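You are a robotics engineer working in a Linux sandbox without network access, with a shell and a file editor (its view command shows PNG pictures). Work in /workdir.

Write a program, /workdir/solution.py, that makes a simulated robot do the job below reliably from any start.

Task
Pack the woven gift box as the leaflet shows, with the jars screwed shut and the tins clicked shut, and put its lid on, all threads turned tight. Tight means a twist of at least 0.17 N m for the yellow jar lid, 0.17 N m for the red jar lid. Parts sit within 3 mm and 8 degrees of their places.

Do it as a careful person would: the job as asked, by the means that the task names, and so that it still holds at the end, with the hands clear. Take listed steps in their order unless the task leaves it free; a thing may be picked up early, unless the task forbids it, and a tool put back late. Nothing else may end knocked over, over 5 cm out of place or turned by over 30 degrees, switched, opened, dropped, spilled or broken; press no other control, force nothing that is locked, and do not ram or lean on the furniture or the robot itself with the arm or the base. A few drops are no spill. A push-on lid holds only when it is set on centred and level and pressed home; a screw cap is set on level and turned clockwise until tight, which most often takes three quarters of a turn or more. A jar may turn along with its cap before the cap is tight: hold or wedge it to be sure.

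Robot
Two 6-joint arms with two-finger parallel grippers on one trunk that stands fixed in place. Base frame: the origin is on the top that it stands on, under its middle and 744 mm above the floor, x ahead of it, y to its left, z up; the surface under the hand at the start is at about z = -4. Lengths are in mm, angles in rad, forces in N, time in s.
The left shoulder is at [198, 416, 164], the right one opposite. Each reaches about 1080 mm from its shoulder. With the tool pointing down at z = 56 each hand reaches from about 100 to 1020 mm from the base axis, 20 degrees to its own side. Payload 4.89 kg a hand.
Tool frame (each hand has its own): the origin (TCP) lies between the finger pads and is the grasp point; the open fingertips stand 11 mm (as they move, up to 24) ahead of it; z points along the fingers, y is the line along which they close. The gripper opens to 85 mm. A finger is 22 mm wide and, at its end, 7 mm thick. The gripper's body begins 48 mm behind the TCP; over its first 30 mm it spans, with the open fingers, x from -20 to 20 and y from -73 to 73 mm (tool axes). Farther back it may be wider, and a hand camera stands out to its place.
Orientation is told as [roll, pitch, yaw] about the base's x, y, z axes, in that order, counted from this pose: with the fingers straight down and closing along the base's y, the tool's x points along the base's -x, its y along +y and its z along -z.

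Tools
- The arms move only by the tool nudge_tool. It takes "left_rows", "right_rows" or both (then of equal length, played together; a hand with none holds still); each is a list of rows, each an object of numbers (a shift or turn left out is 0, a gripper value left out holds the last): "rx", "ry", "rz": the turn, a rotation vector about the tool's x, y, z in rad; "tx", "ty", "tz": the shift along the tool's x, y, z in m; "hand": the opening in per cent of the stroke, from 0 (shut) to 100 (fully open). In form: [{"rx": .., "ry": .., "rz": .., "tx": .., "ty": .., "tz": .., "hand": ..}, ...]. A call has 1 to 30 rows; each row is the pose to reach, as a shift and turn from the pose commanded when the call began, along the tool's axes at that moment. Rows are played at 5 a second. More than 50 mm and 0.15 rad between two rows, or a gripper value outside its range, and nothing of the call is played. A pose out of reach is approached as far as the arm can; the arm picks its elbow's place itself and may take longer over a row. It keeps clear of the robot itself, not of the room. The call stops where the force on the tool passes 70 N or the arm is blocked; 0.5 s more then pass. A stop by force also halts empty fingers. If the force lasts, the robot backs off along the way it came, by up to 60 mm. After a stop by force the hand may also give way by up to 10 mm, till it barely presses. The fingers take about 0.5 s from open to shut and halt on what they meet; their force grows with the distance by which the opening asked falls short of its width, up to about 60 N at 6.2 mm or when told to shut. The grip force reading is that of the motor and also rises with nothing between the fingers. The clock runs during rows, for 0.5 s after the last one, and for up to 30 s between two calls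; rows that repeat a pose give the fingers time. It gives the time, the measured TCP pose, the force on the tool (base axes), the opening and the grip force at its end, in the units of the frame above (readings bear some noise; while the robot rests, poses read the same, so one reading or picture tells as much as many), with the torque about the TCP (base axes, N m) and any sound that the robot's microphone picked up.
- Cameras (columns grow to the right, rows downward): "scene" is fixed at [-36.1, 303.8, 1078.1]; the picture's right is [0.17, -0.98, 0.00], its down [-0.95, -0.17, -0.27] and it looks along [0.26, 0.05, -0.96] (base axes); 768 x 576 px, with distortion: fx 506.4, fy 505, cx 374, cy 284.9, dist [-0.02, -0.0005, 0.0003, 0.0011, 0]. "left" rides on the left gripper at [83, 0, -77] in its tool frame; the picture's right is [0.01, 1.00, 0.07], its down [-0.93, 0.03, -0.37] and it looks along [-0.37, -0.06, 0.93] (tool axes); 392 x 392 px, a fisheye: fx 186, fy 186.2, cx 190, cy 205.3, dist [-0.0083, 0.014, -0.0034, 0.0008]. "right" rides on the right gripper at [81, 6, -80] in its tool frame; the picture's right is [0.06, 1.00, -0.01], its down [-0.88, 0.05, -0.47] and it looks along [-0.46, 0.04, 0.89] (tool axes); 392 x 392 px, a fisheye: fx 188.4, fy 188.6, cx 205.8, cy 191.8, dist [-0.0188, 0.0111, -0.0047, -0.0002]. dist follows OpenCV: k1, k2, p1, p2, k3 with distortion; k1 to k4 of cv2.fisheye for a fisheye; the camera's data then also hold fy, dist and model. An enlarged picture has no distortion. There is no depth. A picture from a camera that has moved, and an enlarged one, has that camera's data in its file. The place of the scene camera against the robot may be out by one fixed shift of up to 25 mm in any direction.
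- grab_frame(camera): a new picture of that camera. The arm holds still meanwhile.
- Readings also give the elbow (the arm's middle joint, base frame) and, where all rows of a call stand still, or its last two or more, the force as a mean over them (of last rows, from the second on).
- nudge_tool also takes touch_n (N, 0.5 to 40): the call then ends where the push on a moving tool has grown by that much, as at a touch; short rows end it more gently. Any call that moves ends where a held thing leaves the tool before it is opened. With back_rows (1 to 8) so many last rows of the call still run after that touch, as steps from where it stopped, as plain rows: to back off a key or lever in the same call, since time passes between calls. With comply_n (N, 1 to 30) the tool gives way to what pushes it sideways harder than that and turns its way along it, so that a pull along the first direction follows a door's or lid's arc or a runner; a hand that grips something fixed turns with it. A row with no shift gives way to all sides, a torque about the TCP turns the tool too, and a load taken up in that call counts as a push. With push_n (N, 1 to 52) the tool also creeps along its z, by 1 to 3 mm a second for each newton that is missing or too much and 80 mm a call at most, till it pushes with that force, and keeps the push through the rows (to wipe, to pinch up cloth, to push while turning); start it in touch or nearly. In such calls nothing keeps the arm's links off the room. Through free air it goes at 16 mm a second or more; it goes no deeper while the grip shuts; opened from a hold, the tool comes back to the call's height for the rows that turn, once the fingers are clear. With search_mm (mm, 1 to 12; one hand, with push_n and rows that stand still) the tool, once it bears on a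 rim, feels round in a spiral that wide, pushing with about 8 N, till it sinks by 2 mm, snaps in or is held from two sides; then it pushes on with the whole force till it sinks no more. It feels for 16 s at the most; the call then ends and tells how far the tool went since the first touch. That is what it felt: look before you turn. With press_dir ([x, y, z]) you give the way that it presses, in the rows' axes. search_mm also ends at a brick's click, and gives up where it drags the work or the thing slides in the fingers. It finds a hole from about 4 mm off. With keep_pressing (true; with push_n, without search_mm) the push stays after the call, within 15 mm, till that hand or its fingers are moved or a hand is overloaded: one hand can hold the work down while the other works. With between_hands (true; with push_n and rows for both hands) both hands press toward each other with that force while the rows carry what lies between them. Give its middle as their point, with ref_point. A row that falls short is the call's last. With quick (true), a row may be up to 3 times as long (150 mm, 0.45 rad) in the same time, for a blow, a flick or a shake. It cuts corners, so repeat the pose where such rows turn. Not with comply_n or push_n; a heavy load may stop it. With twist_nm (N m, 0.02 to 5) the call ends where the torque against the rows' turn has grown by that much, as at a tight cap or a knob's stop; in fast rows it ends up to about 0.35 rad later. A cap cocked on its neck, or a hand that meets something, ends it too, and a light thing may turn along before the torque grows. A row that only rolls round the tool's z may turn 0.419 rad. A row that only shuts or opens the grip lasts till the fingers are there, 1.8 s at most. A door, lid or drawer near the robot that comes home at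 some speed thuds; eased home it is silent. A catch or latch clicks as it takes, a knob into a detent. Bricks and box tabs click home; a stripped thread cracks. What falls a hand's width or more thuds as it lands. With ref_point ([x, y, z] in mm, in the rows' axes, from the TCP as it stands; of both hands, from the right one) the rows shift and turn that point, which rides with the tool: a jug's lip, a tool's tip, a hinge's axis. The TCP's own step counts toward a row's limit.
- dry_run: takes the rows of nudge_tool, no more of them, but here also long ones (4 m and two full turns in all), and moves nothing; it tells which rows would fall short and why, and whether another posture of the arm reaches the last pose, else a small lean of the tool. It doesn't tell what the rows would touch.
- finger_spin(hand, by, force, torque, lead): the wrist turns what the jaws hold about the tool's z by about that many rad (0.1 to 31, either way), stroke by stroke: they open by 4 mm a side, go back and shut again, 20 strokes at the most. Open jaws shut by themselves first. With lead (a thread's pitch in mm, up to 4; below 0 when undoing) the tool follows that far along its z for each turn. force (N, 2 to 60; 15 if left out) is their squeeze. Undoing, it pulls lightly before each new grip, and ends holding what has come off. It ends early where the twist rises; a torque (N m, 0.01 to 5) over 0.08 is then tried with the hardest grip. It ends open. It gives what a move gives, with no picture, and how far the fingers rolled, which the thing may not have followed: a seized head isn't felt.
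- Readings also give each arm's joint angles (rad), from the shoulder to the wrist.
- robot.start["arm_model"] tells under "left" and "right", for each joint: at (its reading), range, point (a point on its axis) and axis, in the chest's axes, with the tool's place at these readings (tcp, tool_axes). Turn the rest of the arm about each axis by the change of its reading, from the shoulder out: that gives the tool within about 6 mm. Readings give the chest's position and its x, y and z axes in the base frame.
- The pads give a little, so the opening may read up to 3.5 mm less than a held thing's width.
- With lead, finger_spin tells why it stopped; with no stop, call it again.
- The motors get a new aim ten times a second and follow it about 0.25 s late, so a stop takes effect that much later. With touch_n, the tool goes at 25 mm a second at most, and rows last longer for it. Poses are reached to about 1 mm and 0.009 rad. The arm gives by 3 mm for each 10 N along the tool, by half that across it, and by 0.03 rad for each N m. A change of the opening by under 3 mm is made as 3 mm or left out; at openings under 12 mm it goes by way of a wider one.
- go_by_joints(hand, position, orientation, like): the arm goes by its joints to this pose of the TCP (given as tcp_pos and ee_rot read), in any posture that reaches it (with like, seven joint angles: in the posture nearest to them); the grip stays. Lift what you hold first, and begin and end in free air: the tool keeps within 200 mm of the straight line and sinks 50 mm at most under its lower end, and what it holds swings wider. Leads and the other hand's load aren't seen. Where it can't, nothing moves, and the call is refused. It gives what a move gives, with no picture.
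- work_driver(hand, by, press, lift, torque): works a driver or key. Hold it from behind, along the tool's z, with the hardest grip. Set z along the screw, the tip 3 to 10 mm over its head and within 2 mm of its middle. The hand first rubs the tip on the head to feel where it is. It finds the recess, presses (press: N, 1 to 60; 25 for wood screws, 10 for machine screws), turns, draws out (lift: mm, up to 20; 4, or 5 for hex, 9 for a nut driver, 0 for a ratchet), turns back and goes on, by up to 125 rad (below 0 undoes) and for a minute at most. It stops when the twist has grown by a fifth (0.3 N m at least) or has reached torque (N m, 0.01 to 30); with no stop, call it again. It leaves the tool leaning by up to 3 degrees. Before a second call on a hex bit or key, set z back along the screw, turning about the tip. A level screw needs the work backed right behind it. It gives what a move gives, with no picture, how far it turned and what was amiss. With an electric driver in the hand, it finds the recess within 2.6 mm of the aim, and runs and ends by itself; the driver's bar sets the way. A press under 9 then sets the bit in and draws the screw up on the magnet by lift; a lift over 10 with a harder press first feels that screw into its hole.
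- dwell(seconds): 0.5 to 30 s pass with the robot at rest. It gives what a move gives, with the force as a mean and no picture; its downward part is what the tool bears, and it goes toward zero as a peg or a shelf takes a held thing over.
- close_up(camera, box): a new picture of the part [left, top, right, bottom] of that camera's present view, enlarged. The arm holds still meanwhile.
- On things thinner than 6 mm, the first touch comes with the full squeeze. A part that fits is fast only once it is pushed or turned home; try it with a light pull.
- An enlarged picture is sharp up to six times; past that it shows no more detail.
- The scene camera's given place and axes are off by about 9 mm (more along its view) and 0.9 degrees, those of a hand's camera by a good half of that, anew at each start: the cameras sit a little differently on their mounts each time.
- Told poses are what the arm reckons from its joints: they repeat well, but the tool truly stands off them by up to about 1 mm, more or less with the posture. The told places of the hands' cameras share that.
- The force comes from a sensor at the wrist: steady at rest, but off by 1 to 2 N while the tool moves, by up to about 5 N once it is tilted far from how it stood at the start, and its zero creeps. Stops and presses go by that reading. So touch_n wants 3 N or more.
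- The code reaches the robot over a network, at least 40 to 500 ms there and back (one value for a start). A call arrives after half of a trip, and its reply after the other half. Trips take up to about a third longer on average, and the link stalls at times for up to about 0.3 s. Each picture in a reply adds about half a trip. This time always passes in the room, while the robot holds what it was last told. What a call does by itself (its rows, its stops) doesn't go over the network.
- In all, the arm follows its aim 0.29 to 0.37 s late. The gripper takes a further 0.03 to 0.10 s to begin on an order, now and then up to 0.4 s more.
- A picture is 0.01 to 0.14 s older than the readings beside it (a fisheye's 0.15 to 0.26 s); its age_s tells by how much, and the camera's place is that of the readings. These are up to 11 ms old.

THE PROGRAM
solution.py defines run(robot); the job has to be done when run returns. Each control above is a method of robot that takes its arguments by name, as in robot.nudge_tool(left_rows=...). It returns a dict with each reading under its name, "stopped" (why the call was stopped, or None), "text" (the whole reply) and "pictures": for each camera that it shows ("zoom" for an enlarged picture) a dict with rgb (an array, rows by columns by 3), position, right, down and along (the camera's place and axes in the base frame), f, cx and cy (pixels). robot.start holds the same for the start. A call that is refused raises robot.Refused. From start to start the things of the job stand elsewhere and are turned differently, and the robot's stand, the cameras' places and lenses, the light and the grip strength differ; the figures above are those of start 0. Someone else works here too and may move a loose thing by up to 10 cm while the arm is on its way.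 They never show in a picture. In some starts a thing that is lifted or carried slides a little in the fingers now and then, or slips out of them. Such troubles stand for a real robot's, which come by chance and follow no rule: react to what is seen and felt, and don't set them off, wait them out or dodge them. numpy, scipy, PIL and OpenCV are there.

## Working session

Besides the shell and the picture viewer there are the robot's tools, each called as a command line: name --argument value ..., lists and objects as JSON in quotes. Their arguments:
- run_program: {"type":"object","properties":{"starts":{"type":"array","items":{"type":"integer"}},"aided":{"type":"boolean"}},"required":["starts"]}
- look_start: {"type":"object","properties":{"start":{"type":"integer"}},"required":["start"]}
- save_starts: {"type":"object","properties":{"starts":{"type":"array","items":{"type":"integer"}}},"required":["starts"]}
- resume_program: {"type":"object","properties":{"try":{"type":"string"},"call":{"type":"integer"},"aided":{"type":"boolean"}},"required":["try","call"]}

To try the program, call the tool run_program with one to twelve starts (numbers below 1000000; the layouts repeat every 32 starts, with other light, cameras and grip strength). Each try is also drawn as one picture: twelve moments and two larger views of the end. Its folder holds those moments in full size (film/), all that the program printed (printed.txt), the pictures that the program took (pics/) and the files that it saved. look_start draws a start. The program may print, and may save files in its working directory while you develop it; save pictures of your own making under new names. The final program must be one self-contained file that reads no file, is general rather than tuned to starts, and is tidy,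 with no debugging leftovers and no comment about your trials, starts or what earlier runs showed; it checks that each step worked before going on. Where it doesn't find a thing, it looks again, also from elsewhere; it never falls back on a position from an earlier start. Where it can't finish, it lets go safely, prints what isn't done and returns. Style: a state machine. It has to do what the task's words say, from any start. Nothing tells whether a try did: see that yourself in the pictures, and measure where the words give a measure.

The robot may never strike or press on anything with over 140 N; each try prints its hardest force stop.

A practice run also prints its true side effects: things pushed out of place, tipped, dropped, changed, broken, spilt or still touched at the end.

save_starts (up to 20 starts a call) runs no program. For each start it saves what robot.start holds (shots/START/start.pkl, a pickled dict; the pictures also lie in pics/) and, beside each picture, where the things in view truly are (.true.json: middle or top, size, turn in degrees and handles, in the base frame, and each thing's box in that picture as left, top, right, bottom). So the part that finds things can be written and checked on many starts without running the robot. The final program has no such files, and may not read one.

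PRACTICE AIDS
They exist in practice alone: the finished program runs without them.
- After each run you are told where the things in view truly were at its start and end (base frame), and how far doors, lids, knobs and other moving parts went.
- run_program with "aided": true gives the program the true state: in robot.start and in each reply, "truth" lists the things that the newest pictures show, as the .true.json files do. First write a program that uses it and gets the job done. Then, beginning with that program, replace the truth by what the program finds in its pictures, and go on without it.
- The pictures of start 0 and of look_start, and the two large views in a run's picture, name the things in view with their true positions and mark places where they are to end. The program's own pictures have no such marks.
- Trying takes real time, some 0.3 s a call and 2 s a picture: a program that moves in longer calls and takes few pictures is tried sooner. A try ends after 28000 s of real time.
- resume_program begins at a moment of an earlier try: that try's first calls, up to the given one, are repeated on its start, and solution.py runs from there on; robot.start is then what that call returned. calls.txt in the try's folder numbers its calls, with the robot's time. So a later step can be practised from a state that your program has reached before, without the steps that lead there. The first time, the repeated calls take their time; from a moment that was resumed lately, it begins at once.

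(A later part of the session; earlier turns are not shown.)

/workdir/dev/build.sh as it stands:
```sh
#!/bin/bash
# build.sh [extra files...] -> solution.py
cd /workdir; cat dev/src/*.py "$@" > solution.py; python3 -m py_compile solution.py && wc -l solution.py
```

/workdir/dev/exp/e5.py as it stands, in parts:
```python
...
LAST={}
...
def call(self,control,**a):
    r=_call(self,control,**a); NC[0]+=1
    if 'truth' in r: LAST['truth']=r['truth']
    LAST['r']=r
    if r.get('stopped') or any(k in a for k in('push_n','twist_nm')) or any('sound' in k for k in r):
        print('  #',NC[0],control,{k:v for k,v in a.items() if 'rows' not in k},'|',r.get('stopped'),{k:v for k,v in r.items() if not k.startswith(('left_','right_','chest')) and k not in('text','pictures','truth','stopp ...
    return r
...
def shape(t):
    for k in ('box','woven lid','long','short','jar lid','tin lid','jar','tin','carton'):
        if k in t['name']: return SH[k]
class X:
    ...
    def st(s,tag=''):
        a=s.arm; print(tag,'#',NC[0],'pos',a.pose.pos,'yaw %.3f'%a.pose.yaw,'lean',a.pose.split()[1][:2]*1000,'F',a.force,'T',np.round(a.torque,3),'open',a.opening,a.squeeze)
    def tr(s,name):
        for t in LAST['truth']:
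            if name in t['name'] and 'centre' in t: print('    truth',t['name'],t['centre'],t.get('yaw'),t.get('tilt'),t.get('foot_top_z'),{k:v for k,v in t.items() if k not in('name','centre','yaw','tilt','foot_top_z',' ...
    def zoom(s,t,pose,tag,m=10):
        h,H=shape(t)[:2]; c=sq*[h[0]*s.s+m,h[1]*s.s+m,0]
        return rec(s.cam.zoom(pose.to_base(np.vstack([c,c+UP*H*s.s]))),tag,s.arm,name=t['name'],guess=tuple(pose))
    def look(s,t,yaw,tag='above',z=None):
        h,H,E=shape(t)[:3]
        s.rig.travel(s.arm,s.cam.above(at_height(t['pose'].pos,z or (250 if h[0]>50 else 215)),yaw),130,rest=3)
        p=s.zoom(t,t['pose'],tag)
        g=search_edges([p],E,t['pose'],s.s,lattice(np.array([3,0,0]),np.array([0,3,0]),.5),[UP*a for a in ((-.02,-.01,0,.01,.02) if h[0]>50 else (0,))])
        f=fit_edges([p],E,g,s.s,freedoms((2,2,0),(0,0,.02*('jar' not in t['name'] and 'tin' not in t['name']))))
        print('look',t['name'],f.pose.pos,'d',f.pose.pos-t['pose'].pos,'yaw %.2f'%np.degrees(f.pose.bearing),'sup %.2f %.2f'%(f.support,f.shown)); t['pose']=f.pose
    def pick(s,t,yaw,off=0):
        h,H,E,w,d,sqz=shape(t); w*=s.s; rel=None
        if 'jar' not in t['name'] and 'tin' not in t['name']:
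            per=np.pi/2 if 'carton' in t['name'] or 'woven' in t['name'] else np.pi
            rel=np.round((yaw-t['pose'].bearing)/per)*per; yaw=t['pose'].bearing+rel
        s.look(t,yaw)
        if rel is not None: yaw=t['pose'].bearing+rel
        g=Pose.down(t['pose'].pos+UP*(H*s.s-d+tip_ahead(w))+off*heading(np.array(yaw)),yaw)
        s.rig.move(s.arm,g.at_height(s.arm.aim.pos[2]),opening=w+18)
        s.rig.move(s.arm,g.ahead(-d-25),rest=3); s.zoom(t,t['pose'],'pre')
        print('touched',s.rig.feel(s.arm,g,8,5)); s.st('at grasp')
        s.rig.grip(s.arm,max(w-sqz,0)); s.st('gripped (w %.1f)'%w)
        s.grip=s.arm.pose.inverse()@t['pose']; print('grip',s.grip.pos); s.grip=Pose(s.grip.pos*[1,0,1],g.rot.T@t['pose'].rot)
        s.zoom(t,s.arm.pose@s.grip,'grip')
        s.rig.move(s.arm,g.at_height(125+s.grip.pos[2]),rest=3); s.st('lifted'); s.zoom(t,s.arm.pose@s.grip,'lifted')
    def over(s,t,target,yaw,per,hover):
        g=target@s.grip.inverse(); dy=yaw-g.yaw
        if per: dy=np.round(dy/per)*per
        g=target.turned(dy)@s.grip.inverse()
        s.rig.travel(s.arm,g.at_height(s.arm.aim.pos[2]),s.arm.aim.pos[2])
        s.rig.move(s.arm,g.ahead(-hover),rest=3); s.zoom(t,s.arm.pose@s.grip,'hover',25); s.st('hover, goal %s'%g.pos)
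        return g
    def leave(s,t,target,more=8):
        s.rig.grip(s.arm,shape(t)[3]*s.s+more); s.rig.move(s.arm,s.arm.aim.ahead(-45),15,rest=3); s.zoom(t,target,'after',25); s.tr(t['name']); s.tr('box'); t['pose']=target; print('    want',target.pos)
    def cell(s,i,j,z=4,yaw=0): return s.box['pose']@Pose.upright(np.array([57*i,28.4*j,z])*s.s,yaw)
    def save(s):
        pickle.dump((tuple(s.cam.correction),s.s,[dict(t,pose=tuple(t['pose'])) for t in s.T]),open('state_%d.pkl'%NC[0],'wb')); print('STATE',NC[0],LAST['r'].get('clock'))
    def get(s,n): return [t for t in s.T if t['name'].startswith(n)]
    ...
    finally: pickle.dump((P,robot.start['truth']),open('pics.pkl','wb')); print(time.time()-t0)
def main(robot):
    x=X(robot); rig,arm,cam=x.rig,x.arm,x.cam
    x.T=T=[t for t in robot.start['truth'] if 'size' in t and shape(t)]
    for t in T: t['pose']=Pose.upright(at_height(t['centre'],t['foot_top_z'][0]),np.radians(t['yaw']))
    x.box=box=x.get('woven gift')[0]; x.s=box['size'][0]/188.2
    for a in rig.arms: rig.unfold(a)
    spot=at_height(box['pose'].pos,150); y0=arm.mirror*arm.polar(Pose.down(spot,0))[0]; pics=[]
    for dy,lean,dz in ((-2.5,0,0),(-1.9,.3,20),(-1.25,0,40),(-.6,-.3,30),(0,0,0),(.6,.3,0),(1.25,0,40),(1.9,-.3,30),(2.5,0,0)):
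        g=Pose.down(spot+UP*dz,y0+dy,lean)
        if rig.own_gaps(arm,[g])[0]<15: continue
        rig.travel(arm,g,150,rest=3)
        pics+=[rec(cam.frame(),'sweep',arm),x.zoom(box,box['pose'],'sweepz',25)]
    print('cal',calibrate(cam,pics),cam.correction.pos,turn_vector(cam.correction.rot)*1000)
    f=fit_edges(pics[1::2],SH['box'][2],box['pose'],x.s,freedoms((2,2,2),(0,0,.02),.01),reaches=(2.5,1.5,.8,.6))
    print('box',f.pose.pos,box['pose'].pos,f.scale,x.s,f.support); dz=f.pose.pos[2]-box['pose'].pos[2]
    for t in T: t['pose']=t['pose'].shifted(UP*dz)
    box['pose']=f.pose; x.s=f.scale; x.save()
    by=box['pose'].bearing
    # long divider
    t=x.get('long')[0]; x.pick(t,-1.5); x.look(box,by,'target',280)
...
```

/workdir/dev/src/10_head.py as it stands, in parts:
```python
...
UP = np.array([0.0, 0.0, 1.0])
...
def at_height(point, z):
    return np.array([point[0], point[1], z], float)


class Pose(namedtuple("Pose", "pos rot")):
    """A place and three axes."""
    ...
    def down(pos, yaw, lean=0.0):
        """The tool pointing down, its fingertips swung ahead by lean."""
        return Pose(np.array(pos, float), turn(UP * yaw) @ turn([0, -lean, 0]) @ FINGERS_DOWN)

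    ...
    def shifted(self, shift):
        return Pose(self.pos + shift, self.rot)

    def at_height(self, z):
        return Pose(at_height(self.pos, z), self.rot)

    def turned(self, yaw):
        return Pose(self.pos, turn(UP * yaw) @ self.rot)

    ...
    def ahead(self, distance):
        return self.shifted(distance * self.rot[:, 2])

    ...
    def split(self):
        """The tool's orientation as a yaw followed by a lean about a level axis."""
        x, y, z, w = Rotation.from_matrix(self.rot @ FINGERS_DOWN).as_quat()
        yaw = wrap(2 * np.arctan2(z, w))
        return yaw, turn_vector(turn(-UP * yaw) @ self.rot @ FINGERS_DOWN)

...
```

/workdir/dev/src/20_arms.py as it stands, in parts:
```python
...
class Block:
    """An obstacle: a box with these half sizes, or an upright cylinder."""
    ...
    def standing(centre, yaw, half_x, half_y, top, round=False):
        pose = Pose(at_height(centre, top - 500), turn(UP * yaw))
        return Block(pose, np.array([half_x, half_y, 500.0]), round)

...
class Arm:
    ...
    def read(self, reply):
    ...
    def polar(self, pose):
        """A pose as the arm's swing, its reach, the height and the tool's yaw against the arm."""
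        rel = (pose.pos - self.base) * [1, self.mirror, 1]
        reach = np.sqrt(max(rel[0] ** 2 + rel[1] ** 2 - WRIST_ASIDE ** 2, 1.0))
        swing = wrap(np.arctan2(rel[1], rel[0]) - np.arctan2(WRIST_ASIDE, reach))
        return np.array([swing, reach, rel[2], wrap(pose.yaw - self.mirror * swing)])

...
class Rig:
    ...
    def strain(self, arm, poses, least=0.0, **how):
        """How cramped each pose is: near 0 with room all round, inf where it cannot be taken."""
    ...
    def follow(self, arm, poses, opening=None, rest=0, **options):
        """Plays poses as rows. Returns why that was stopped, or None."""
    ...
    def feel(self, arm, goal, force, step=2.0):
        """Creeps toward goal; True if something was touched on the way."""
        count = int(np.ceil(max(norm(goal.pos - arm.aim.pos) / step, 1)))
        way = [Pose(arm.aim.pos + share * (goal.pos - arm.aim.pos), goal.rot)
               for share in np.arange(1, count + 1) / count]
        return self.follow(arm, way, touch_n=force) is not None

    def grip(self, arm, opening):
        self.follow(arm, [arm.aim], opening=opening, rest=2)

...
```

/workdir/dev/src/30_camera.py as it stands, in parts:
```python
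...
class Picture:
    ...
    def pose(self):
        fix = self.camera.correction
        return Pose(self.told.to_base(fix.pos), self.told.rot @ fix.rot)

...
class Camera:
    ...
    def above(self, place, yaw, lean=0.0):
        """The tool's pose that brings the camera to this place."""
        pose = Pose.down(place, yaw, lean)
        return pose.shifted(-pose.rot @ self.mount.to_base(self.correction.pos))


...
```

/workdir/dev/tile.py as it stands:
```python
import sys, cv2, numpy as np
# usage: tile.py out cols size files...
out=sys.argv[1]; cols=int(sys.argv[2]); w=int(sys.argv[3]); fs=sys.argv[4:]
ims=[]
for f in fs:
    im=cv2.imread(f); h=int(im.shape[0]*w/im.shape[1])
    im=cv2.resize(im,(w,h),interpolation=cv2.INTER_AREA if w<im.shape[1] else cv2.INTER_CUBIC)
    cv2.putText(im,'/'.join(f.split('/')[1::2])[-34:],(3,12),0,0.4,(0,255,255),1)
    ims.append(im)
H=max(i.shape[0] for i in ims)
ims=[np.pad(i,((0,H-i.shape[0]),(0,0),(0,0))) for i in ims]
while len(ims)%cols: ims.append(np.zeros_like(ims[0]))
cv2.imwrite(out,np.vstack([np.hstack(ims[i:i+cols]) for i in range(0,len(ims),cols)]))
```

View /workdir/runs/010_start28/film.png

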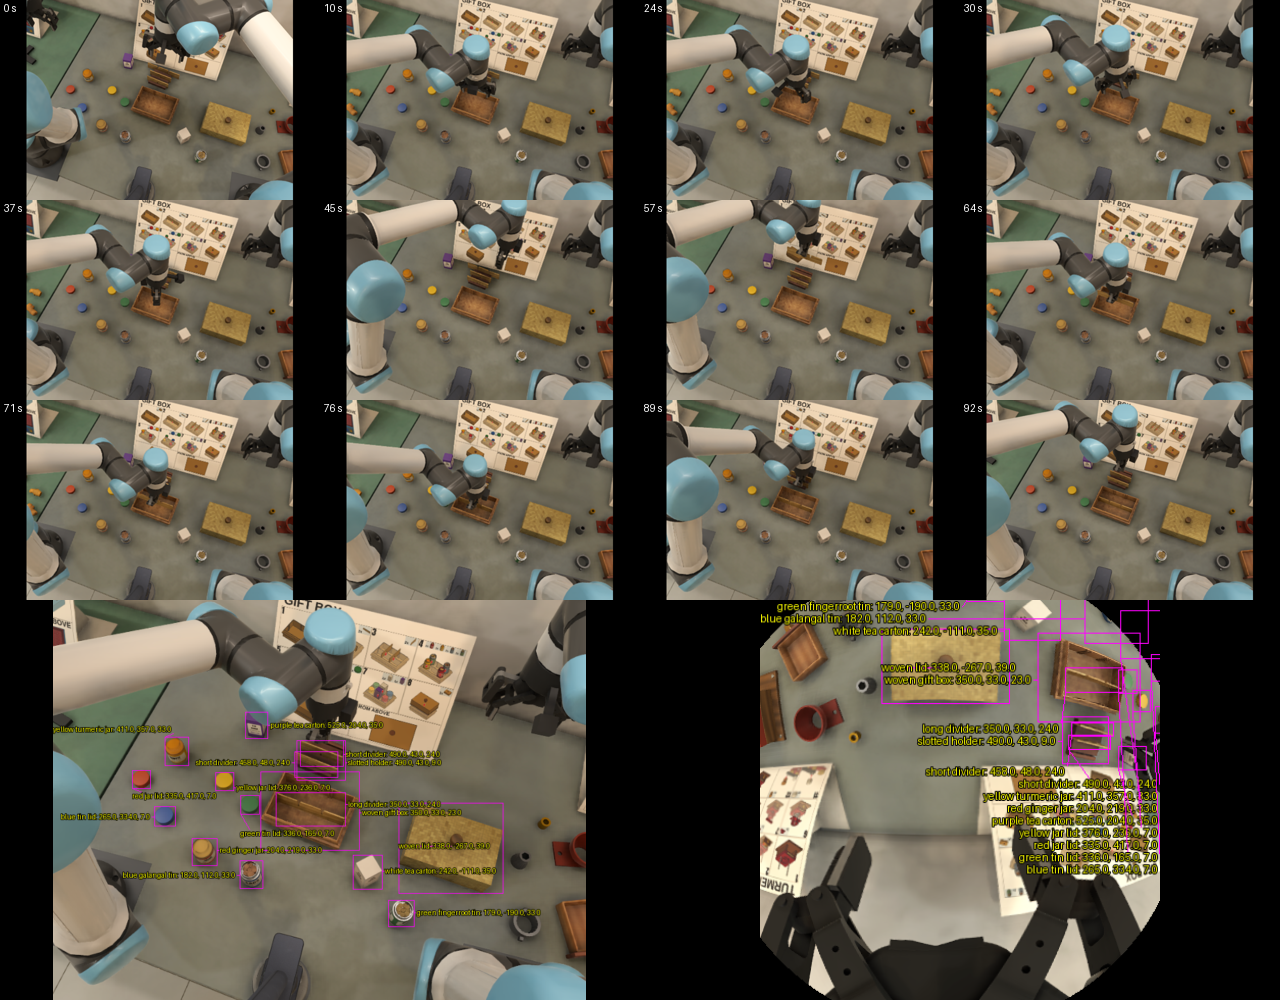

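```bash
cd /workdir
python3 - <<'E'
p='dev/exp/e5.py'; s=open(p).read()
head=s[:s.index('def main(robot):')]
head=head.replace("    def pick(s,t,yaw,off=0):","""    def pick(s,*a):
        for k in range(3):
            try: return s.pick1(*a)
            except Setback as e: print('SETBACK',e); s.st('after slip'); s.rig.grip(s.arm,70)
    def load(s,f):
        c,s.s,T=pickle.load(open('/workdir/runs/'+f,'rb')); s.cam.correction=Pose(*c); s.T=[dict(t,pose=Pose(*t['pose'])) for t in T]; s.box=s.get('woven gift')[0]
    def easy(s,t):
        C=[Pose.down(t['pose'].pos+UP*90,y) for y in np.arange(-3,3.2,.2)]
        s.rig.obstacles={str(i):[Block.standing(u['pose'].pos,u['pose'].bearing,*np.array(shape(u)[0])*s.s,u['pose'].pos[2]+shape(u)[1]*s.s)] for i,u in enumerate(s.T) if u is not t}
        G=[c.at_height(t['pose'].pos[2]+shape(t)[1]*s.s+12) for c in C]
        y=C[(s.rig.strain(s.arm,G,opening=58)+s.rig.strain(s.arm,[s.cam.above(at_height(c.pos,215),c.yaw) for c in C])).argmin()].yaw; s.rig.obstacles={}; return y
    def pick1(s,t,yaw,off=0):""")
head=head.replace("'|',r.get('stopped'),{k:v for k,v in r.items() if not k.startswith(('left_','right_','chest'))","'|',(r.get('stopped') or '').split(';')[0],{k:v for k,v in r.items() if not k.startswith(('left','right','chest','stopped'))")
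open('dev/exp/e5h.py','w').write(head)
open('dev/exp/e5b.py','w').write('''def main(robot):
    x=X(robot); rig,arm,cam=x.rig,x.arm,x.cam; x.load('010_start28/state_56.pkl'); box=x.box; by=box['pose'].bearing
    for t,i in zip(x.get('short'),(-.5,.5)):
        x.pick(t,-1.5,-18); x.look(box,by+np.pi/2,'target',280)
        tg=x.cell(i,0,4,np.pi/2); g=x.over(t,tg,by+np.pi/2,np.pi,58)
        print(rig.feel(arm,g.ahead(3),6,3)); x.st('down'); x.leave(t,tg,12); x.save()
    for n,i,j in (('yellow turm',-1,-1),('red gin',1,-1),('green fing',-1,1),('blue gal',1,1)):
        t=x.get(n)[0]
        x.pick(t,x.easy(t)); x.look(box,by,'target',300)
        tg=x.cell(i,j); g=x.over(t,tg,by,0,58)
        print(rig.feel(arm,g.ahead(3),5,3)); x.st('down'); x.leave(t,tg); x.save()
''')
E
dev/build.sh dev/exp/e5h.py dev/exp/e5b.py
```

```text
950 solution.py
```

resume_program --try "010_start28" --call 56 --aided true

```text
start 28: the program ran to its end; ended at 307 s after 136 calls; force stops 0; side effects: none; picture: runs/011_start28/film.png
truly, at the start (base frame, mm): woven gift box middle [349.0, 32.0, 23.0], turned -98.0 degrees; woven lid middle [338.0, -267.0, 39.0], turned -96.0 degrees; long divider middle [521.0, 38.0, 24.0], turned 80.0 degrees; short divider middle [459.0, 49.0, 24.0], turned 79.0 degrees; short divider middle [490.0, 43.0, 24.0], turned 80.0 degrees; yellow turmeric jar middle [411.0, 357.0, 33.0], turned -169.0 degrees; red ginger jar middle [204.0, 219.0, 33.0], turned -135.0 degrees; green fingerroot tin middle [179.0, -190.0, 33.0], turned -114.0 degrees; blue galangal tin middle [182.0, 112.0, 33.0], turned -152.0 degrees; purple tea carton middle [525.0, 204.0, 35.0], turned -178.0 degrees; white tea carton middle [242.0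, -111.0, 35.0], turned -138.0 degrees; yellow jar lid middle [376.0, 236.0, 7.0], turned 40.0 degrees; red jar lid middle [335.0, 417.0, 7.0], turned 145.0 degrees; green tin lid middle [336.0, 165.0, 7.0], turned -78.0 degrees; blue tin lid middle [265.0, 334.0, 7.0], turned 164.0 degrees; rhizome middle [284.0, 561.0, 8.0], turned -97.0 degrees
truly, at the end (base frame, mm): woven gift box middle [350.0, 33.0, 23.0], turned -98.0 degrees; woven lid middle [338.0, -267.0, 39.0], turned -96.0 degrees; long divider middle [350.0, 33.0, 24.0], turned 82.0 degrees; short divider middle [354.0, 60.0, 24.0], turned 172.0 degrees; short divider middle [347.0, 7.0, 24.0], turned 172.0 degrees; yellow turmeric jar middle [331.0, 90.0, 38.0], turned 77.0 degrees; red ginger jar middle [317.0, -15.0, 38.0], turned -157.0 degrees; green fingerroot tin middle [383.0, 82.0, 38.0], turned -51.0 degrees; blue galangal tin middle [369.0, -20.0, 38.0], turned 179.0 degrees; purple tea carton middle [525.0, 204.0, 35.0], turned -178.0 degrees; white tea carton middle [242.0, -111.0, 35.0], turned -138.0 degrees; yellow jar lid middle [376.0, 236.0, 7.0], turned 40.0 degrees; red jar lid middle [335.0, 417.0, 7.0], turned 145.0 degrees; green tin lid middle [336.0, 165.0, 7.0], turned -78.0 degrees; blue tin lid middle [265.0, 334.0, 7.0], turned 164.0 degrees; slotted holder middle [490.0, 43.0, 9.0], turned -100.0 degrees
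```

```bash
cd /workdir && cat runs/011_start28/log.txt | grep -v -e '^touched' -e 'at grasp' -e '^True' -e 'truth woven' -e hover -e 'touch_n' | cut -c1-170; python3 dev/tile.py v/a.png 7 220 $(ls runs/011_start28/pics/*zoom.png | tail -35)
```

```text
/workdir/runs/011_start28 True
look short divider [458.85  49.54   5.26] d [-0.15  0.54  0.  ] yaw 79.25 sup 0.91 1.00
gripped (w 2.8) # 8 pos [462.6  67.5  52.2] yaw -1.757 lean [-2.  0.] F [0.06 0.11 0.65] T [-0.07 -0.01 -0.01] open 2.8 66.2
grip [-18.34  -0.26  46.94]
  # 10 nudge_tool {} | stopped in row 5 (left hand): the held thing left the tool {'clock': 92.6}
SETBACK the left arm fell short of [462.  67. 172.] (stopped in row 5 (left hand): the held thing left the tool; the commanded pose is now the measured one)
after slip # 10 pos [461.9  67.5 162.9] yaw -1.757 lean [0. 0.] F [ 0.7  0.  -0.1] T [-0.03  0.09 -0.01] open 0.0 57.5
look short divider [459.09  48.77   5.26] d [ 0.23 -0.77  0.  ] yaw 79.56 sup 0.91 1.00
gripped (w 2.8) # 18 pos [462.1  66.2  51.8] yaw -1.759 lean [-2.  0.] F [ 0.19 -0.35 -0.22] T [ 0.05 -0.01  0.  ] open 2.8 66.1
grip [-17.68   0.39  46.54]
  # 20 nudge_tool {} | stopped in row 5 (left hand): the held thing left the tool {'clock': 107.1}
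SETBACK the left arm fell short of [462.  66. 172.] (stopped in row 5 (left hand): the held thing left the tool; the commanded pose is now the measured one)
after slip # 20 pos [462.1  66.7 162.8] yaw -1.759 lean [0. 0.] F [0.3 0.2 0.1] T [-0.06  0.05 -0.02] open 0.0 57.4
look short divider [458.5   48.65   5.26] d [-0.58 -0.12  0.  ] yaw 79.51 sup 0.91 1.00
gripped (w 2.8) # 28 pos [462.2  66.2  52.1] yaw -1.749 lean [-2.  2.] F [-0.28 -0.51  0.15] T [ 0.04 -0.06  0.  ] open 2.8 66.0
grip [-18.02  -0.43  46.81]
lifted # 30 pos [461.9  66.3 171.5] yaw -1.749 lean [-2.  2.] F [ 0.13 -0.08 -0.2 ] T [ 0.02  0.03 -0.03] open 2.8 65.9
look woven gift box [349.44  33.76   1.26] d [-0.02  1.34  0.  ] yaw -97.83 sup 0.93 1.00
down # 37 pos [335.8  62.   51.9] yaw -0.135 lean [-2.  2.] F [ 0.4 -0.3  1.2] T [0.01 0.05 0.  ] open 2.8 66.2
    truth short divider [354.0, 59.0, 24.0] 172.0 0 [4.0, 44.0] {}
    truth short divider [490.0, 43.0, 24.0] 80.0 0 [4.0, 44.0] {}
    want [353.04  59.92   4.97]
STATE 40 None
look short divider [490.27  43.97   5.26] d [0.27 0.97 0.  ] yaw 79.55 sup 0.91 1.00
gripped (w 2.8) # 47 pos [493.2  61.   52.1] yaw -1.752 lean [ 5. -0.] F [-0.24 -0.02  0.3 ] T [-0.04 -0.05 -0.01] open 2.8 66.2
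grip [-17.28  -0.05  46.84]
lifted # 49 pos [493.2  61.6 172.3] yaw -1.752 lean [ 5. -0.] F [-0.08  0.21 -0.64] T [-0.08  0.01 -0.01] open 2.8 66.0
look woven gift box [349.78  33.88   1.26] d [0.33 0.12 0.  ] yaw -97.85 sup 0.96 1.00
down # 56 pos [329.2   9.9  52.2] yaw -0.136 lean [ 0. -2.] F [0.3 0.  0.6] T [-0.03  0.04 -0.02] open 2.8 66.2
    truth short divider [354.0, 60.0, 24.0] 172.0 0 [4.0, 44.0] {}
    truth short divider [347.0, 7.0, 24.0] 172.0 0 [4.0, 44.0] {}
    want [346.17   7.71   4.97]
STATE 59 None
look yellow turmeric jar [411.36 357.68   1.26] d [0.36 0.68 0.  ] yaw -169.00 sup 1.00 1.00
gripped (w 32.1) # 66 pos [411.9 357.5  79.6] yaw 0.202 lean [3. 0.] F [ 0.08 -0.41  1.79] T [-0.02  0.09  0.  ] open 32.0 27.5
grip [ 0.5   0.05 78.34]
lifted # 68 pos [411.3 358.  203.2] yaw 0.202 lean [3. 0.] F [ 0.23 -0.18 -0.77] T [-0.02  0.07 -0.02] open 32.0 27.6
look woven gift box [349.73  33.82   1.26] d [-0.04 -0.06  0.  ] yaw -97.98 sup 0.91 1.00
down # 75 pos [331.1  89.   84.9] yaw -1.702 lean [0. 2.] F [-0.6 -0.1  1.3] T [ 0.   -0.07 -0.02] open 32.0 27.6
    truth yellow turmeric jar [331.0, 90.0, 38.0] 77.0 0 [4.0, 72.0] {}
    want [331.    89.79   4.97]
STATE 78 None
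look red ginger jar [204.01 219.07   1.26] d [0.01 0.07 0.  ] yaw -135.00 sup 1.00 1.00
gripped (w 32.1) # 85 pos [204.  219.3  79.5] yaw -1.401 lean [0. 0.] F [ 0.17 -0.35  0.81] T [ 0.04  0.06 -0.01] open 32.0 27.1
grip [-0.23 -0.03 78.24]
lifted # 87 pos [203.7 219.2 202.8] yaw -1.401 lean [-2. -0.] F [ 0.19 -0.08 -0.14] T [ 0.03  0.06 -0.02] open 32.0 27.6
look woven gift box [349.81  33.88   1.26] d [0.07 0.06 0.  ] yaw -97.95 sup 0.86 1.00
down # 94 pos [316.8 -14.4  84.4] yaw -1.705 lean [3. 0.] F [ 0.  -0.3  0.8] T [0.   0.   0.01] open 32.0 27.3
    truth red ginger jar [317.0, -15.0, 38.0] -157.0 0 [4.0, 72.0] {}
    want [316.43 -14.8    4.97]
STATE 97 None
look green fingerroot tin [ 179.41 -192.27    1.26] d [ 0.41 -2.27  0.  ] yaw -114.00 sup 0.58 1.00
gripped (w 35.2) # 105 pos [ 178.9 -192.1   79.6] yaw -2.803 lean [0. 0.] F [0.33 0.41 1.95] T [-0.01  0.13  0.  ] open 34.4 19.3
grip [ 0.42  0.33 78.34]
lifted # 107 pos [ 179.5 -191.5  203. ] yaw -2.803 lean [0. 0.] F [ 0.57  0.03 -0.69] T [-0.01  0.09 -0.01] open 34.4 19.4
look woven gift box [349.84  33.79   1.26] d [ 0.04 -0.1   0.  ] yaw -97.94 sup 0.94 1.00
down # 114 pos [383.1  81.6  84.1] yaw -1.707 lean [-4. -2.] F [-0.2 -0.2  1.3] T [-0.03 -0.08  0.02] open 34.4 20.0
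    truth green fingerroot tin [383.0, 82.0, 38.0] -51.0 0 [4.0, 72.0] {}
    want [383.21  82.47   4.97]
STATE 117 None
look blue galangal tin [182.41 110.22   1.26] d [ 0.41 -1.78  0.  ] yaw -152.00 sup 0.53 1.00
gripped (w 35.2) # 124 pos [182.3 110.1  79.2] yaw -1.196 lean [1. 2.] F [0.2  0.   2.48] T [0.   0.05 0.01] open 34.4 20.4
grip [-0.09  0.07 77.94]
lifted # 126 pos [181.8 110.5 202.4] yaw -1.196 lean [0. 2.] F [ 0.53 -0.1  -0.39] T [0.03 0.11 0.  ] open 34.4 20.2
look woven gift box [349.83  33.62   1.26] d [-0.02 -0.17  0.  ] yaw -97.93 sup 0.97 1.00
down # 133 pos [368.9 -22.4  84.1] yaw -1.701 lean [ 2. -0.] F [ 0.3 -0.4  1.6] T [0.01 0.01 0.  ] open 34.4 20.4
    truth blue galangal tin [369.0, -20.0, 38.0] 179.0 0 [4.0, 72.0] {}
    want [368.6  -22.33   4.97]
STATE 136 None
292.20001339912415
```

View /workdir/v/a.png

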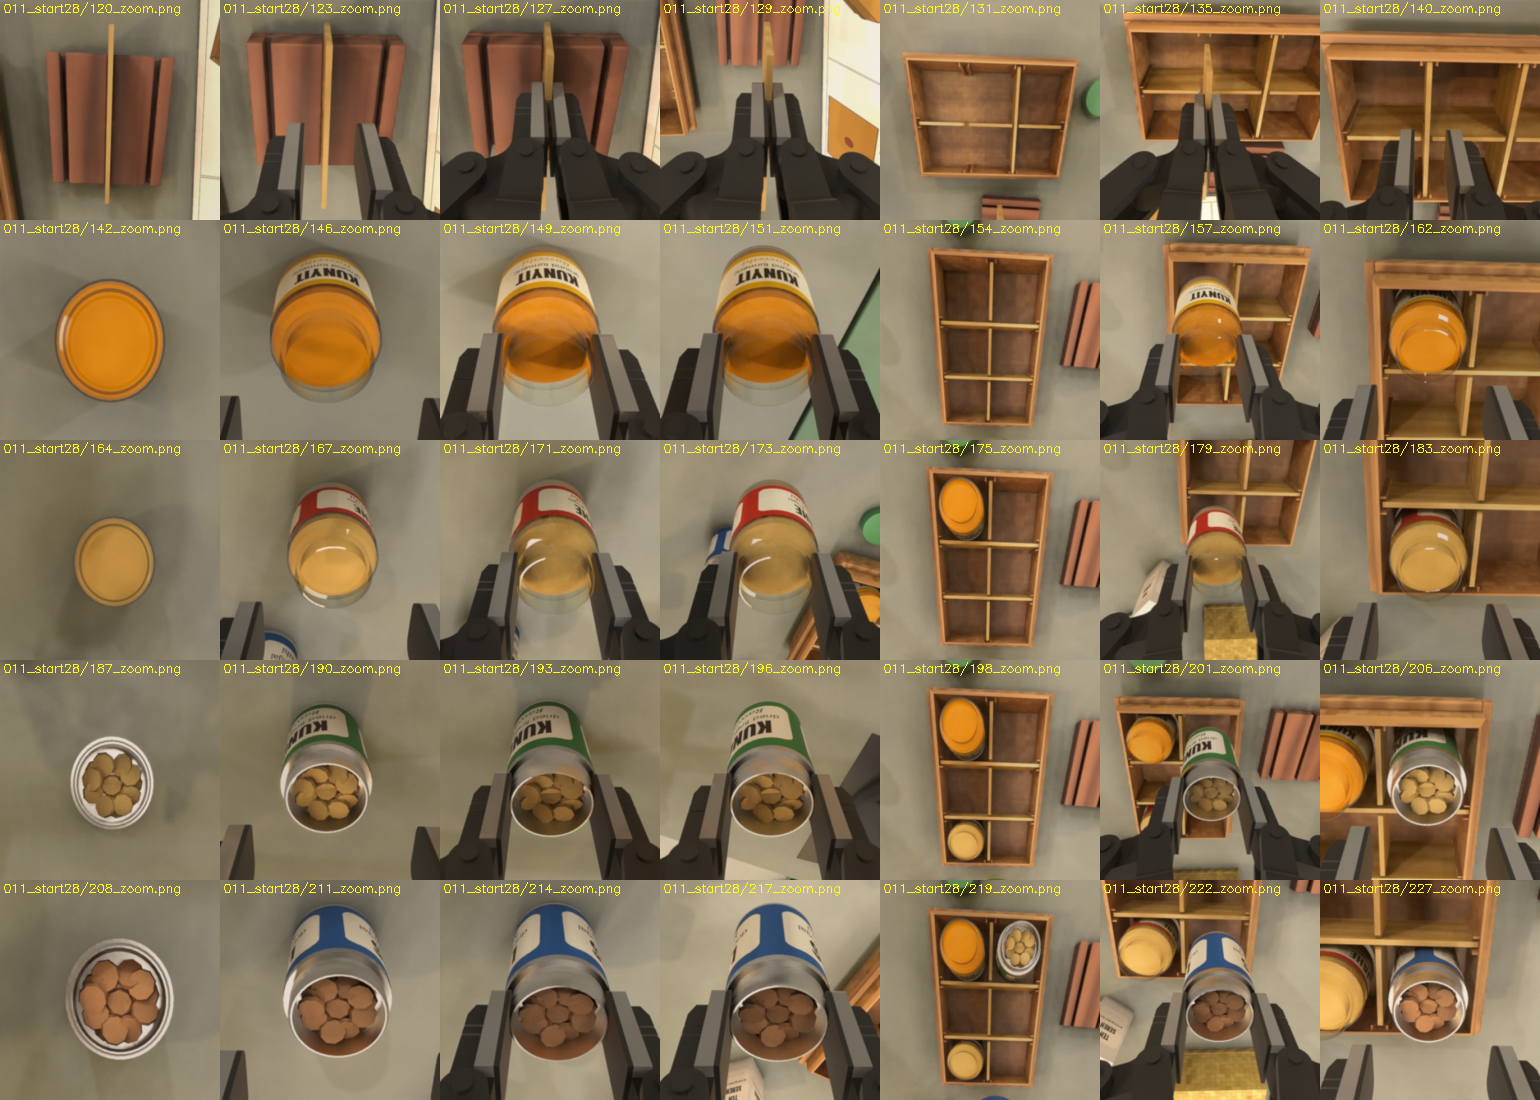

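```bash
cd /workdir && tail -2 runs/011_start28/calls.txt; cat > dev/exp/e5c.py <<'E'
def main(robot):
    x=X(robot); rig,arm,cam=x.rig,x.arm,x.cam; x.load('011_start28/state_136.pkl'); box=x.box; by=box['pose'].bearing
    for cap,jar,push in (('yellow jar lid','yellow turm',5),('red jar lid','red gin',25)):
        t=x.get(cap)[0]; j=x.get(jar)[0]
        x.pick(t,x.easy(t))
        y0=arm.mirror*arm.polar(Pose.down(j['pose'].pos,0))[0]+2.9
        x.look(j,y0,'target',250)
        tg=j['pose'].shifted(UP*72*x.s); g=x.over(t,tg,y0,0,8)
        print(rig.feel(arm,g.ahead(16),4,1.5)); x.st('down'); x.zoom(t,arm.pose@x.grip,'on',20); x.tr(jar); x.tr(cap)
        for k in range(8):
            a=arm.aim
            r=rig.follow(arm,[a.turned(-.72*u) for u in np.linspace(1/6,1,6)],rest=2,push_n=push,twist_nm=.35); x.st('turn %d'%k)
            x.zoom(t,arm.pose@x.grip,'turn',20); x.tr(jar); x.tr(cap)
            if r: break
        print(LAST['r']['text'][:600])
        x.leave(t,tg); x.save()
E
dev/build.sh dev/exp/e5h.py dev/exp/e5c.py
```

```text
191 307.1 s nudge_tool
192 307.2 s close_up
955 solution.py
```

resume_program --try "011_start28" --call 192 --aided true

```text
start 28: the program ran to its end; ended at 409 s after 63 calls; force stops 0; side effects: the hand isn't clear of gift galangal; picture: runs/012_start28/film.png
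truly, at the start (base frame, mm): woven gift box middle [349.0, 32.0, 23.0], turned -98.0 degrees; woven lid middle [338.0, -267.0, 39.0], turned -96.0 degrees; long divider middle [521.0, 38.0, 24.0], turned 80.0 degrees; short divider middle [459.0, 49.0, 24.0], turned 79.0 degrees; short divider middle [490.0, 43.0, 24.0], turned 80.0 degrees; yellow turmeric jar middle [411.0, 357.0, 33.0], turned -169.0 degrees; red ginger jar middle [204.0, 219.0, 33.0], turned -135.0 degrees; green fingerroot tin middle [179.0, -190.0, 33.0], turned -114.0 degrees; blue galangal tin middle [182.0, 112.0, 33.0], turned -152.0 degrees; purple tea carton middle [525.0, 204.0, 35.0], turned -178.0 degrees; white tea carton middle [242.0, -111.0, 35.0], turned -138.0 degrees; yellow jar lid middle [376.0, 236.0, 7.0], turned 40.0 degrees; red jar lid middle [335.0, 417.0, 7.0], turned 145.0 degrees; green tin lid middle [336.0, 165.0, 7.0], turned -78.0 degrees; blue tin lid middle [265.0, 334.0, 7.0], turned 164.0 degrees; rhizome middle [284.0, 561.0, 8.0], turned -97.0 degrees
truly, at the end (base frame, mm): woven gift box middle [367.0, 18.0, 23.0], turned -133.0 degrees; woven lid middle [338.0, -267.0, 39.0], turned -96.0 degrees; long divider middle [366.0, 18.0, 24.0], turned 47.0 degrees; short divider middle [447.0, -26.0, 19.0], turned 76.0 degrees; short divider middle [349.0, -2.0, 24.0], turned 137.0 degrees; yellow turmeric jar middle [384.0, 82.0, 38.0], turned 2.0 degrees; red ginger jar middle [114.0, 260.0, 20.0], turned 115.0 degrees; green fingerroot tin middle [425.0, 36.0, 38.0], turned -116.0 degrees; blue galangal tin middle [356.0, -38.0, 38.0], turned 104.0 degrees; purple tea carton middle [525.0, 204.0, 35.0], turned -178.0 degrees; white tea carton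 middle [242.0, -111.0, 35.0], turned -138.0 degrees; yellow jar lid middle [384.0, 82.0, 69.0], turned -100.0 degrees; red jar lid middle [306.0, -1.0, 11.0], turned -91.0 degrees; green tin lid middle [336.0, 165.0, 7.0], turned -78.0 degrees; blue tin lid middle [265.0, 334.0, 7.0], turned 164.0 degrees; slotted holder middle [508.0, 33.0, 9.0], turned -102.0 degrees
```

```bash
cd /workdir && cat runs/012_start28/log.txt | grep -v -e '^touched' -e 'at grasp' -e '^True' -e 'touch_n' | cut -c1-200 | head -90; python3 dev/tile.py v/a.png 8 190 $(ls runs/012_start28/pics/*zoom.png | tail -32)
```

```text
/workdir/runs/012_start28 True
look yellow jar lid [376.42 236.08   1.26] d [0.42 0.08 0.  ] yaw 40.00 sup 1.00 1.00
gripped (w 38.0) # 8 pos [377.1 236.2  29.5] yaw -1.805 lean [0. 2.] F [0.09 0.13 1.09] T [-0.06 -0.03 -0.01] open 38.0 69.9
grip [-0.33 -0.63 28.24]
lifted # 10 pos [376.6 235.8 153.3] yaw -1.805 lean [4. 2.] F [-0.19  0.07  0.19] T [-0.03 -0.01  0.  ] open 38.0 69.6
look yellow turmeric jar [331.37  89.58   4.97] d [ 0.36 -0.21  0.  ] yaw -97.98 sup 1.00 1.00
hover, goal [331.59  89.34  99.93] # 17 pos [331.7  89.5 108.1] yaw 2.332 lean [-2.  2.] F [ 0.17 -0.29  0.69] T [ 0.02 -0.02  0.01] open 38.0 69.6
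down # 18 pos [331.7  89.4  93.4] yaw 2.332 lean [-0.  2.] F [ 0.  -0.8  1.4] T [ 0.06 -0.02  0.  ] open 38.0 68.8
    truth yellow turmeric jar [332.0, 90.0, 38.0] 82.0 0 [4.0, 72.0] {}
    truth yellow jar lid [332.0, 89.0, 71.0] -85.0 0 [64.0, 78.0] {}
  # 20 nudge_tool {'push_n': 5, 'twist_nm': 0.35} |  {'clock': 339.8}
turn 0 # 20 pos [331.6  89.4  93. ] yaw 1.612 lean [-0.  3.] F [ 0.5  -0.68  4.75] T [-0.06  0.17  0.01] open 38.0 69.1
    truth yellow turmeric jar [332.0, 89.0, 38.0] 69.0 0 [4.0, 72.0] {}
    truth yellow jar lid [332.0, 89.0, 71.0] -126.0 0 [64.0, 78.0] {}
  # 22 nudge_tool {'push_n': 5, 'twist_nm': 0.35} |  {'clock': 342.5}
turn 1 # 22 pos [331.8  89.4  92.6] yaw 0.899 lean [1. 1.] F [0.76 0.11 5.01] T [0.04 0.11 0.01] open 38.0 70.0
    truth yellow turmeric jar [332.0, 89.0, 38.0] 64.0 0 [4.0, 72.0] {}
    truth yellow jar lid [332.0, 89.0, 70.0] -167.0 0 [63.0, 77.0] {}
  # 24 nudge_tool {'push_n': 5, 'twist_nm': 0.35} |  {'clock': 345.1}
turn 2 # 24 pos [332.   89.3  92.3] yaw 0.175 lean [4. 3.] F [0.1  0.08 4.59] T [-0.01  0.06  0.  ] open 38.0 69.6
    truth yellow turmeric jar [332.0, 89.0, 38.0] 63.0 0 [4.0, 72.0] {}
    truth yellow jar lid [332.0, 89.0, 70.0] 151.0 0 [63.0, 77.0] {}
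  # 26 nudge_tool {'push_n': 5, 'twist_nm': 0.35} |  {'clock': 347.6}
turn 3 # 26 pos [332.1  89.3  92.1] yaw -0.543 lean [3. 3.] F [0.09 0.38 5.42] T [ 0.01  0.08 -0.02] open 38.0 69.2
    truth yellow turmeric jar [332.0, 89.0, 38.0] 62.0 0 [4.0, 72.0] {}
    truth yellow jar lid [332.0, 89.0, 70.0] 110.0 0 [63.0, 77.0] {}
  # 28 nudge_tool {'push_n': 5, 'twist_nm': 0.35} |  {'clock': 350.2}
turn 4 # 28 pos [331.9  89.6  91.8] yaw -1.265 lean [7. 3.] F [1.22 0.19 4.77] T [0.06 0.07 0.01] open 38.0 69.1
    truth yellow turmeric jar [332.0, 89.0, 38.0] 58.0 0 [4.0, 72.0] {}
    truth yellow jar lid [332.0, 89.0, 69.0] 69.0 0 [62.0, 76.0] {}
  # 30 nudge_tool {'push_n': 5, 'twist_nm': 0.35} |  {'clock': 352.8}
turn 5 # 30 pos [331.9  89.5  91.7] yaw -1.984 lean [5. 2.] F [ 0.33 -1.25  4.79] T [0.  0.1 0. ] open 38.0 69.5
    truth yellow turmeric jar [332.0, 89.0, 38.0] 53.0 0 [4.0, 72.0] {}
    truth yellow jar lid [332.0, 89.0, 69.0] 28.0 0 [62.0, 76.0] {}
  # 32 nudge_tool {'push_n': 5, 'twist_nm': 0.35} |  {'clock': 355.3}
turn 6 # 32 pos [331.9  89.4  91.4] yaw -2.707 lean [7. 1.] F [ 1.1  -0.26  4.47] T [-0.12  0.16 -0.01] open 38.0 69.1
    truth yellow turmeric jar [332.0, 89.0, 38.0] 50.0 0 [4.0, 72.0] {}
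    truth yellow jar lid [332.0, 89.0, 69.0] -14.0 0 [62.0, 76.0] {}
  # 34 nudge_tool {'push_n': 5, 'twist_nm': 0.35} |  {'clock': 357.9}
turn 7 # 34 pos [332.   89.4  91.2] yaw 2.857 lean [3. 3.] F [0.8  0.18 4.74] T [-0.02  0.1  -0.02] open 38.0 69.0
    truth yellow turmeric jar [332.0, 89.0, 38.0] 47.0 0 [4.0, 72.0] {}
    truth yellow jar lid [332.0, 89.0, 69.0] -55.0 0 [62.0, 76.0] {}
2.23 times; it has an f, cx and cy of its own
    truth yellow jar lid [332.0, 89.0, 69.0] -55.0 0 [62.0, 76.0] {}
    truth woven gift box [350.0, 33.0, 23.0] -98.0 0 [0.0, 46.0] {}
    want [331.37  89.58  71.7 ]
STATE 38 None
look red jar lid [335.19 418.11   1.26] d [0.19 1.11 0.  ] yaw 145.00 sup 1.00 1.00
gripped (w 38.0) # 46 pos [334.8 418.5  28.8] yaw 0.201 lean [-2.  2.] F [ 0.2  -0.69  0.83] T [0.05 0.06 0.  ] open 37.6 69.9
grip [-0.36 -0.41 27.54]
lifted # 48 pos [334.8 418.2 152.1] yaw 0.201 lean [-2.  2.] F [-0.04 -0.44  0.13] T [ 0.04  0.1  -0.02] open 37.6 69.3
look red ginger jar [316.04 -10.86   4.97] d [-0.39  3.94  0.  ] yaw -97.95 sup 0.25 1.00
hover, goal [316.23 -11.16  99.24] # 54 pos [316.4 -11.  107.2] yaw 2.129 lean [0. 0.] F [ 0.64 -0.82  0.4 ] T [0.09 0.05 0.  ] open 37.6 70.5
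False
down # 55 pos [316.4 -11.2  83.7] yaw 2.129 lean [-2. -0.] F [ 0.4 -0.1  0.9] T [-0.02  0.04  0.  ] open 37.6 70.0
    truth red ginger jar [114.0, 260.0, 20.0] 115.0 91 [-7.0, 46.0] {}
    truth red jar lid [316.0, -11.0, 61.0] -104.0 0 [54.0, 68.0] {}
  # 57 nudge_tool {'push_n': 25, 'twist_nm': 0.35} |  {'clock': 396.9}
turn 0 # 57 pos [316.8 -12.9  63.4] yaw 1.410 lean [16.  7.] F [-1.02 -3.21 19.38] T [0.05 0.66 0.12] open 37.6 70.3
    truth red ginger jar [114.0, 260.0, 20.0] 115.0 91 [-7.0, 46.0] {}
    truth red jar lid [316.0, -13.0, 41.0] -146.0 1 [33.0, 48.0] {}
  # 59 nudge_tool {'push_n': 25, 'twist_nm': 0.35} | stopped in row 8 (left hand): the torque grew by the amount asked {'clock': 400.2}
turn 1 # 59 pos [317.5 -13.5  63.6] yaw 0.704 lean [21. -2.] F [-0.25 -3.53 25.53] T [0.15 0.09 0.03] open 37.6 69.6
    truth red ginger jar [114.0, 260.0, 20.0] 115.0 91 [-7.0, 46.0] {}
    truth red jar lid [317.0, -13.0, 41.0] 174.0 1 [34.0, 49.0] {}
2.22 times; it has an f, cx and cy of its own
    truth red jar lid [306.0, -1.0, 11.0] -91.0 180 [4.0, 18.0] {}
    truth woven gift box [367.0, 18.0, 23.0] -133.0 0 [0.0, 46.0] {}
    want [316.04 -10.86  71.7 ]
STATE 63 None
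186.672287940979
```

View /workdir/v/a.png

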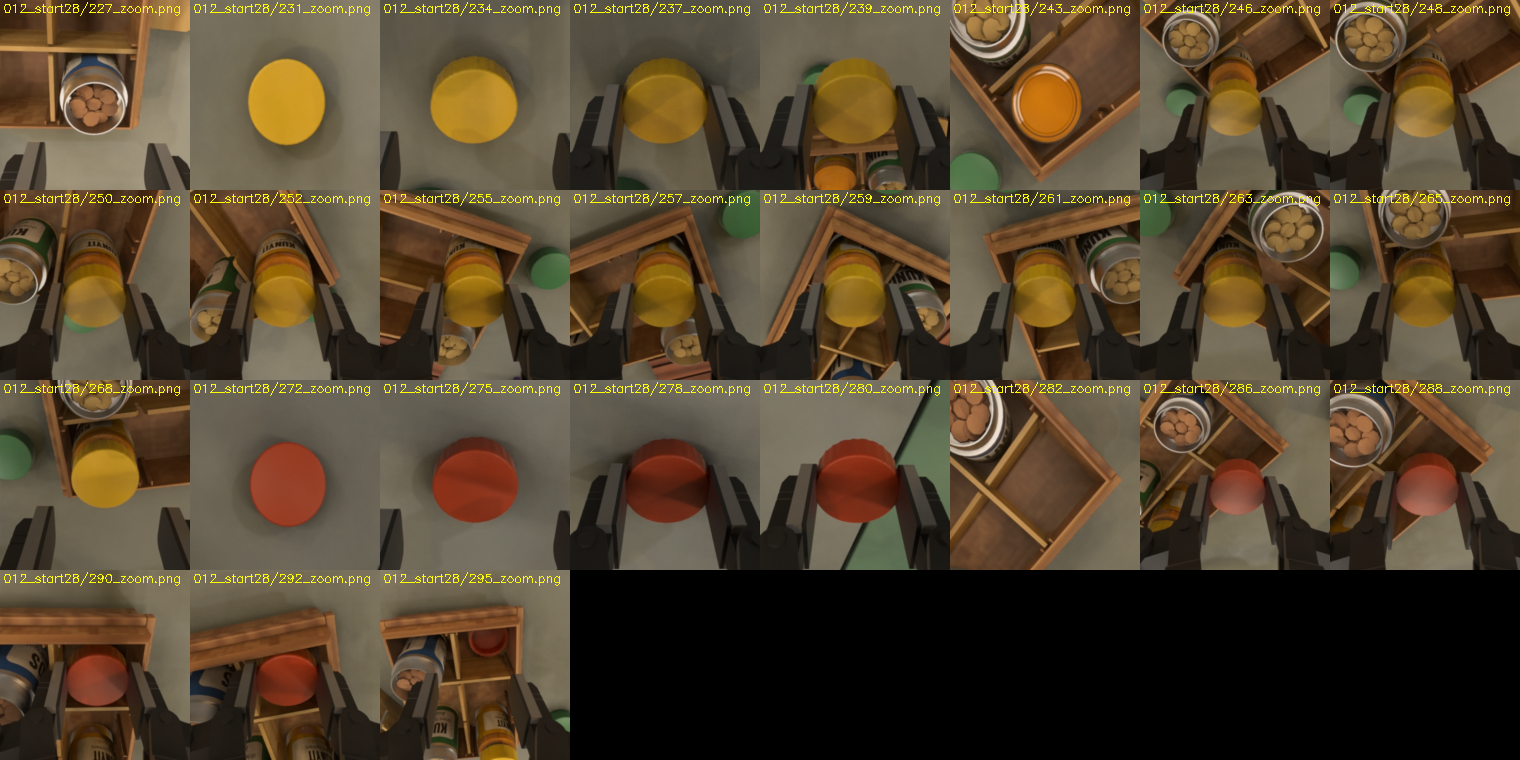

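```bash
cd /workdir && ls runs/012_start28/film; cat runs/012_start28/printed.txt | head; diff <(head -192 runs/012_start28/calls.txt) runs/011_start28/calls.txt | head -8; python3 - <<'E'
import pickle
P,T=pickle.load(open('runs/012_start28/pics.pkl','rb'))
def show(T): return [(t['name'][:9],t['centre'],t['tilt']) for t in T if t['name'].startswith(('red gin','short','slot'))]
print(show(T))
last=None
for i,p in enumerate(P):
    s=show(p['truth'])
    if s!=last and i<8: print(i,p['tag'],s)
    last=s
E
python3 dev/tile.py v/a.png 4 380 runs/012_start28/film/*.png
```

```text
00_79s.png
01_91s.png
02_112s.png
03_128s.png
04_155s.png
05_174s.png
06_207s.png
07_235s.png
08_277s.png
09_310s.png
10_369s.png
11_409s.png
66,192c66,192
< 66 93.5 s nudge_tool
< 67 95.3 s nudge_tool
< 68 97.7 s nudge_tool
< 69 97.8 s close_up
< 70 99.6 s nudge_tool
< 71 101.8 s nudge_tool
< 72 101.9 s close_up
[('short div', [428.0, 52.0, 8.0], 109), ('short div', [347.0, 7.0, 24.0], 0), ('red ginge', [114.0, 260.0, 20.0], 91), ('slotted h', [491.0, 43.0, 9.0], 0)]
0 above [('short div', [428.0, 52.0, 8.0], 109), ('short div', [347.0, 7.0, 24.0], 0), ('red ginge', [114.0, 260.0, 20.0], 91), ('slotted h', [491.0, 43.0, 9.0], 0)]
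```

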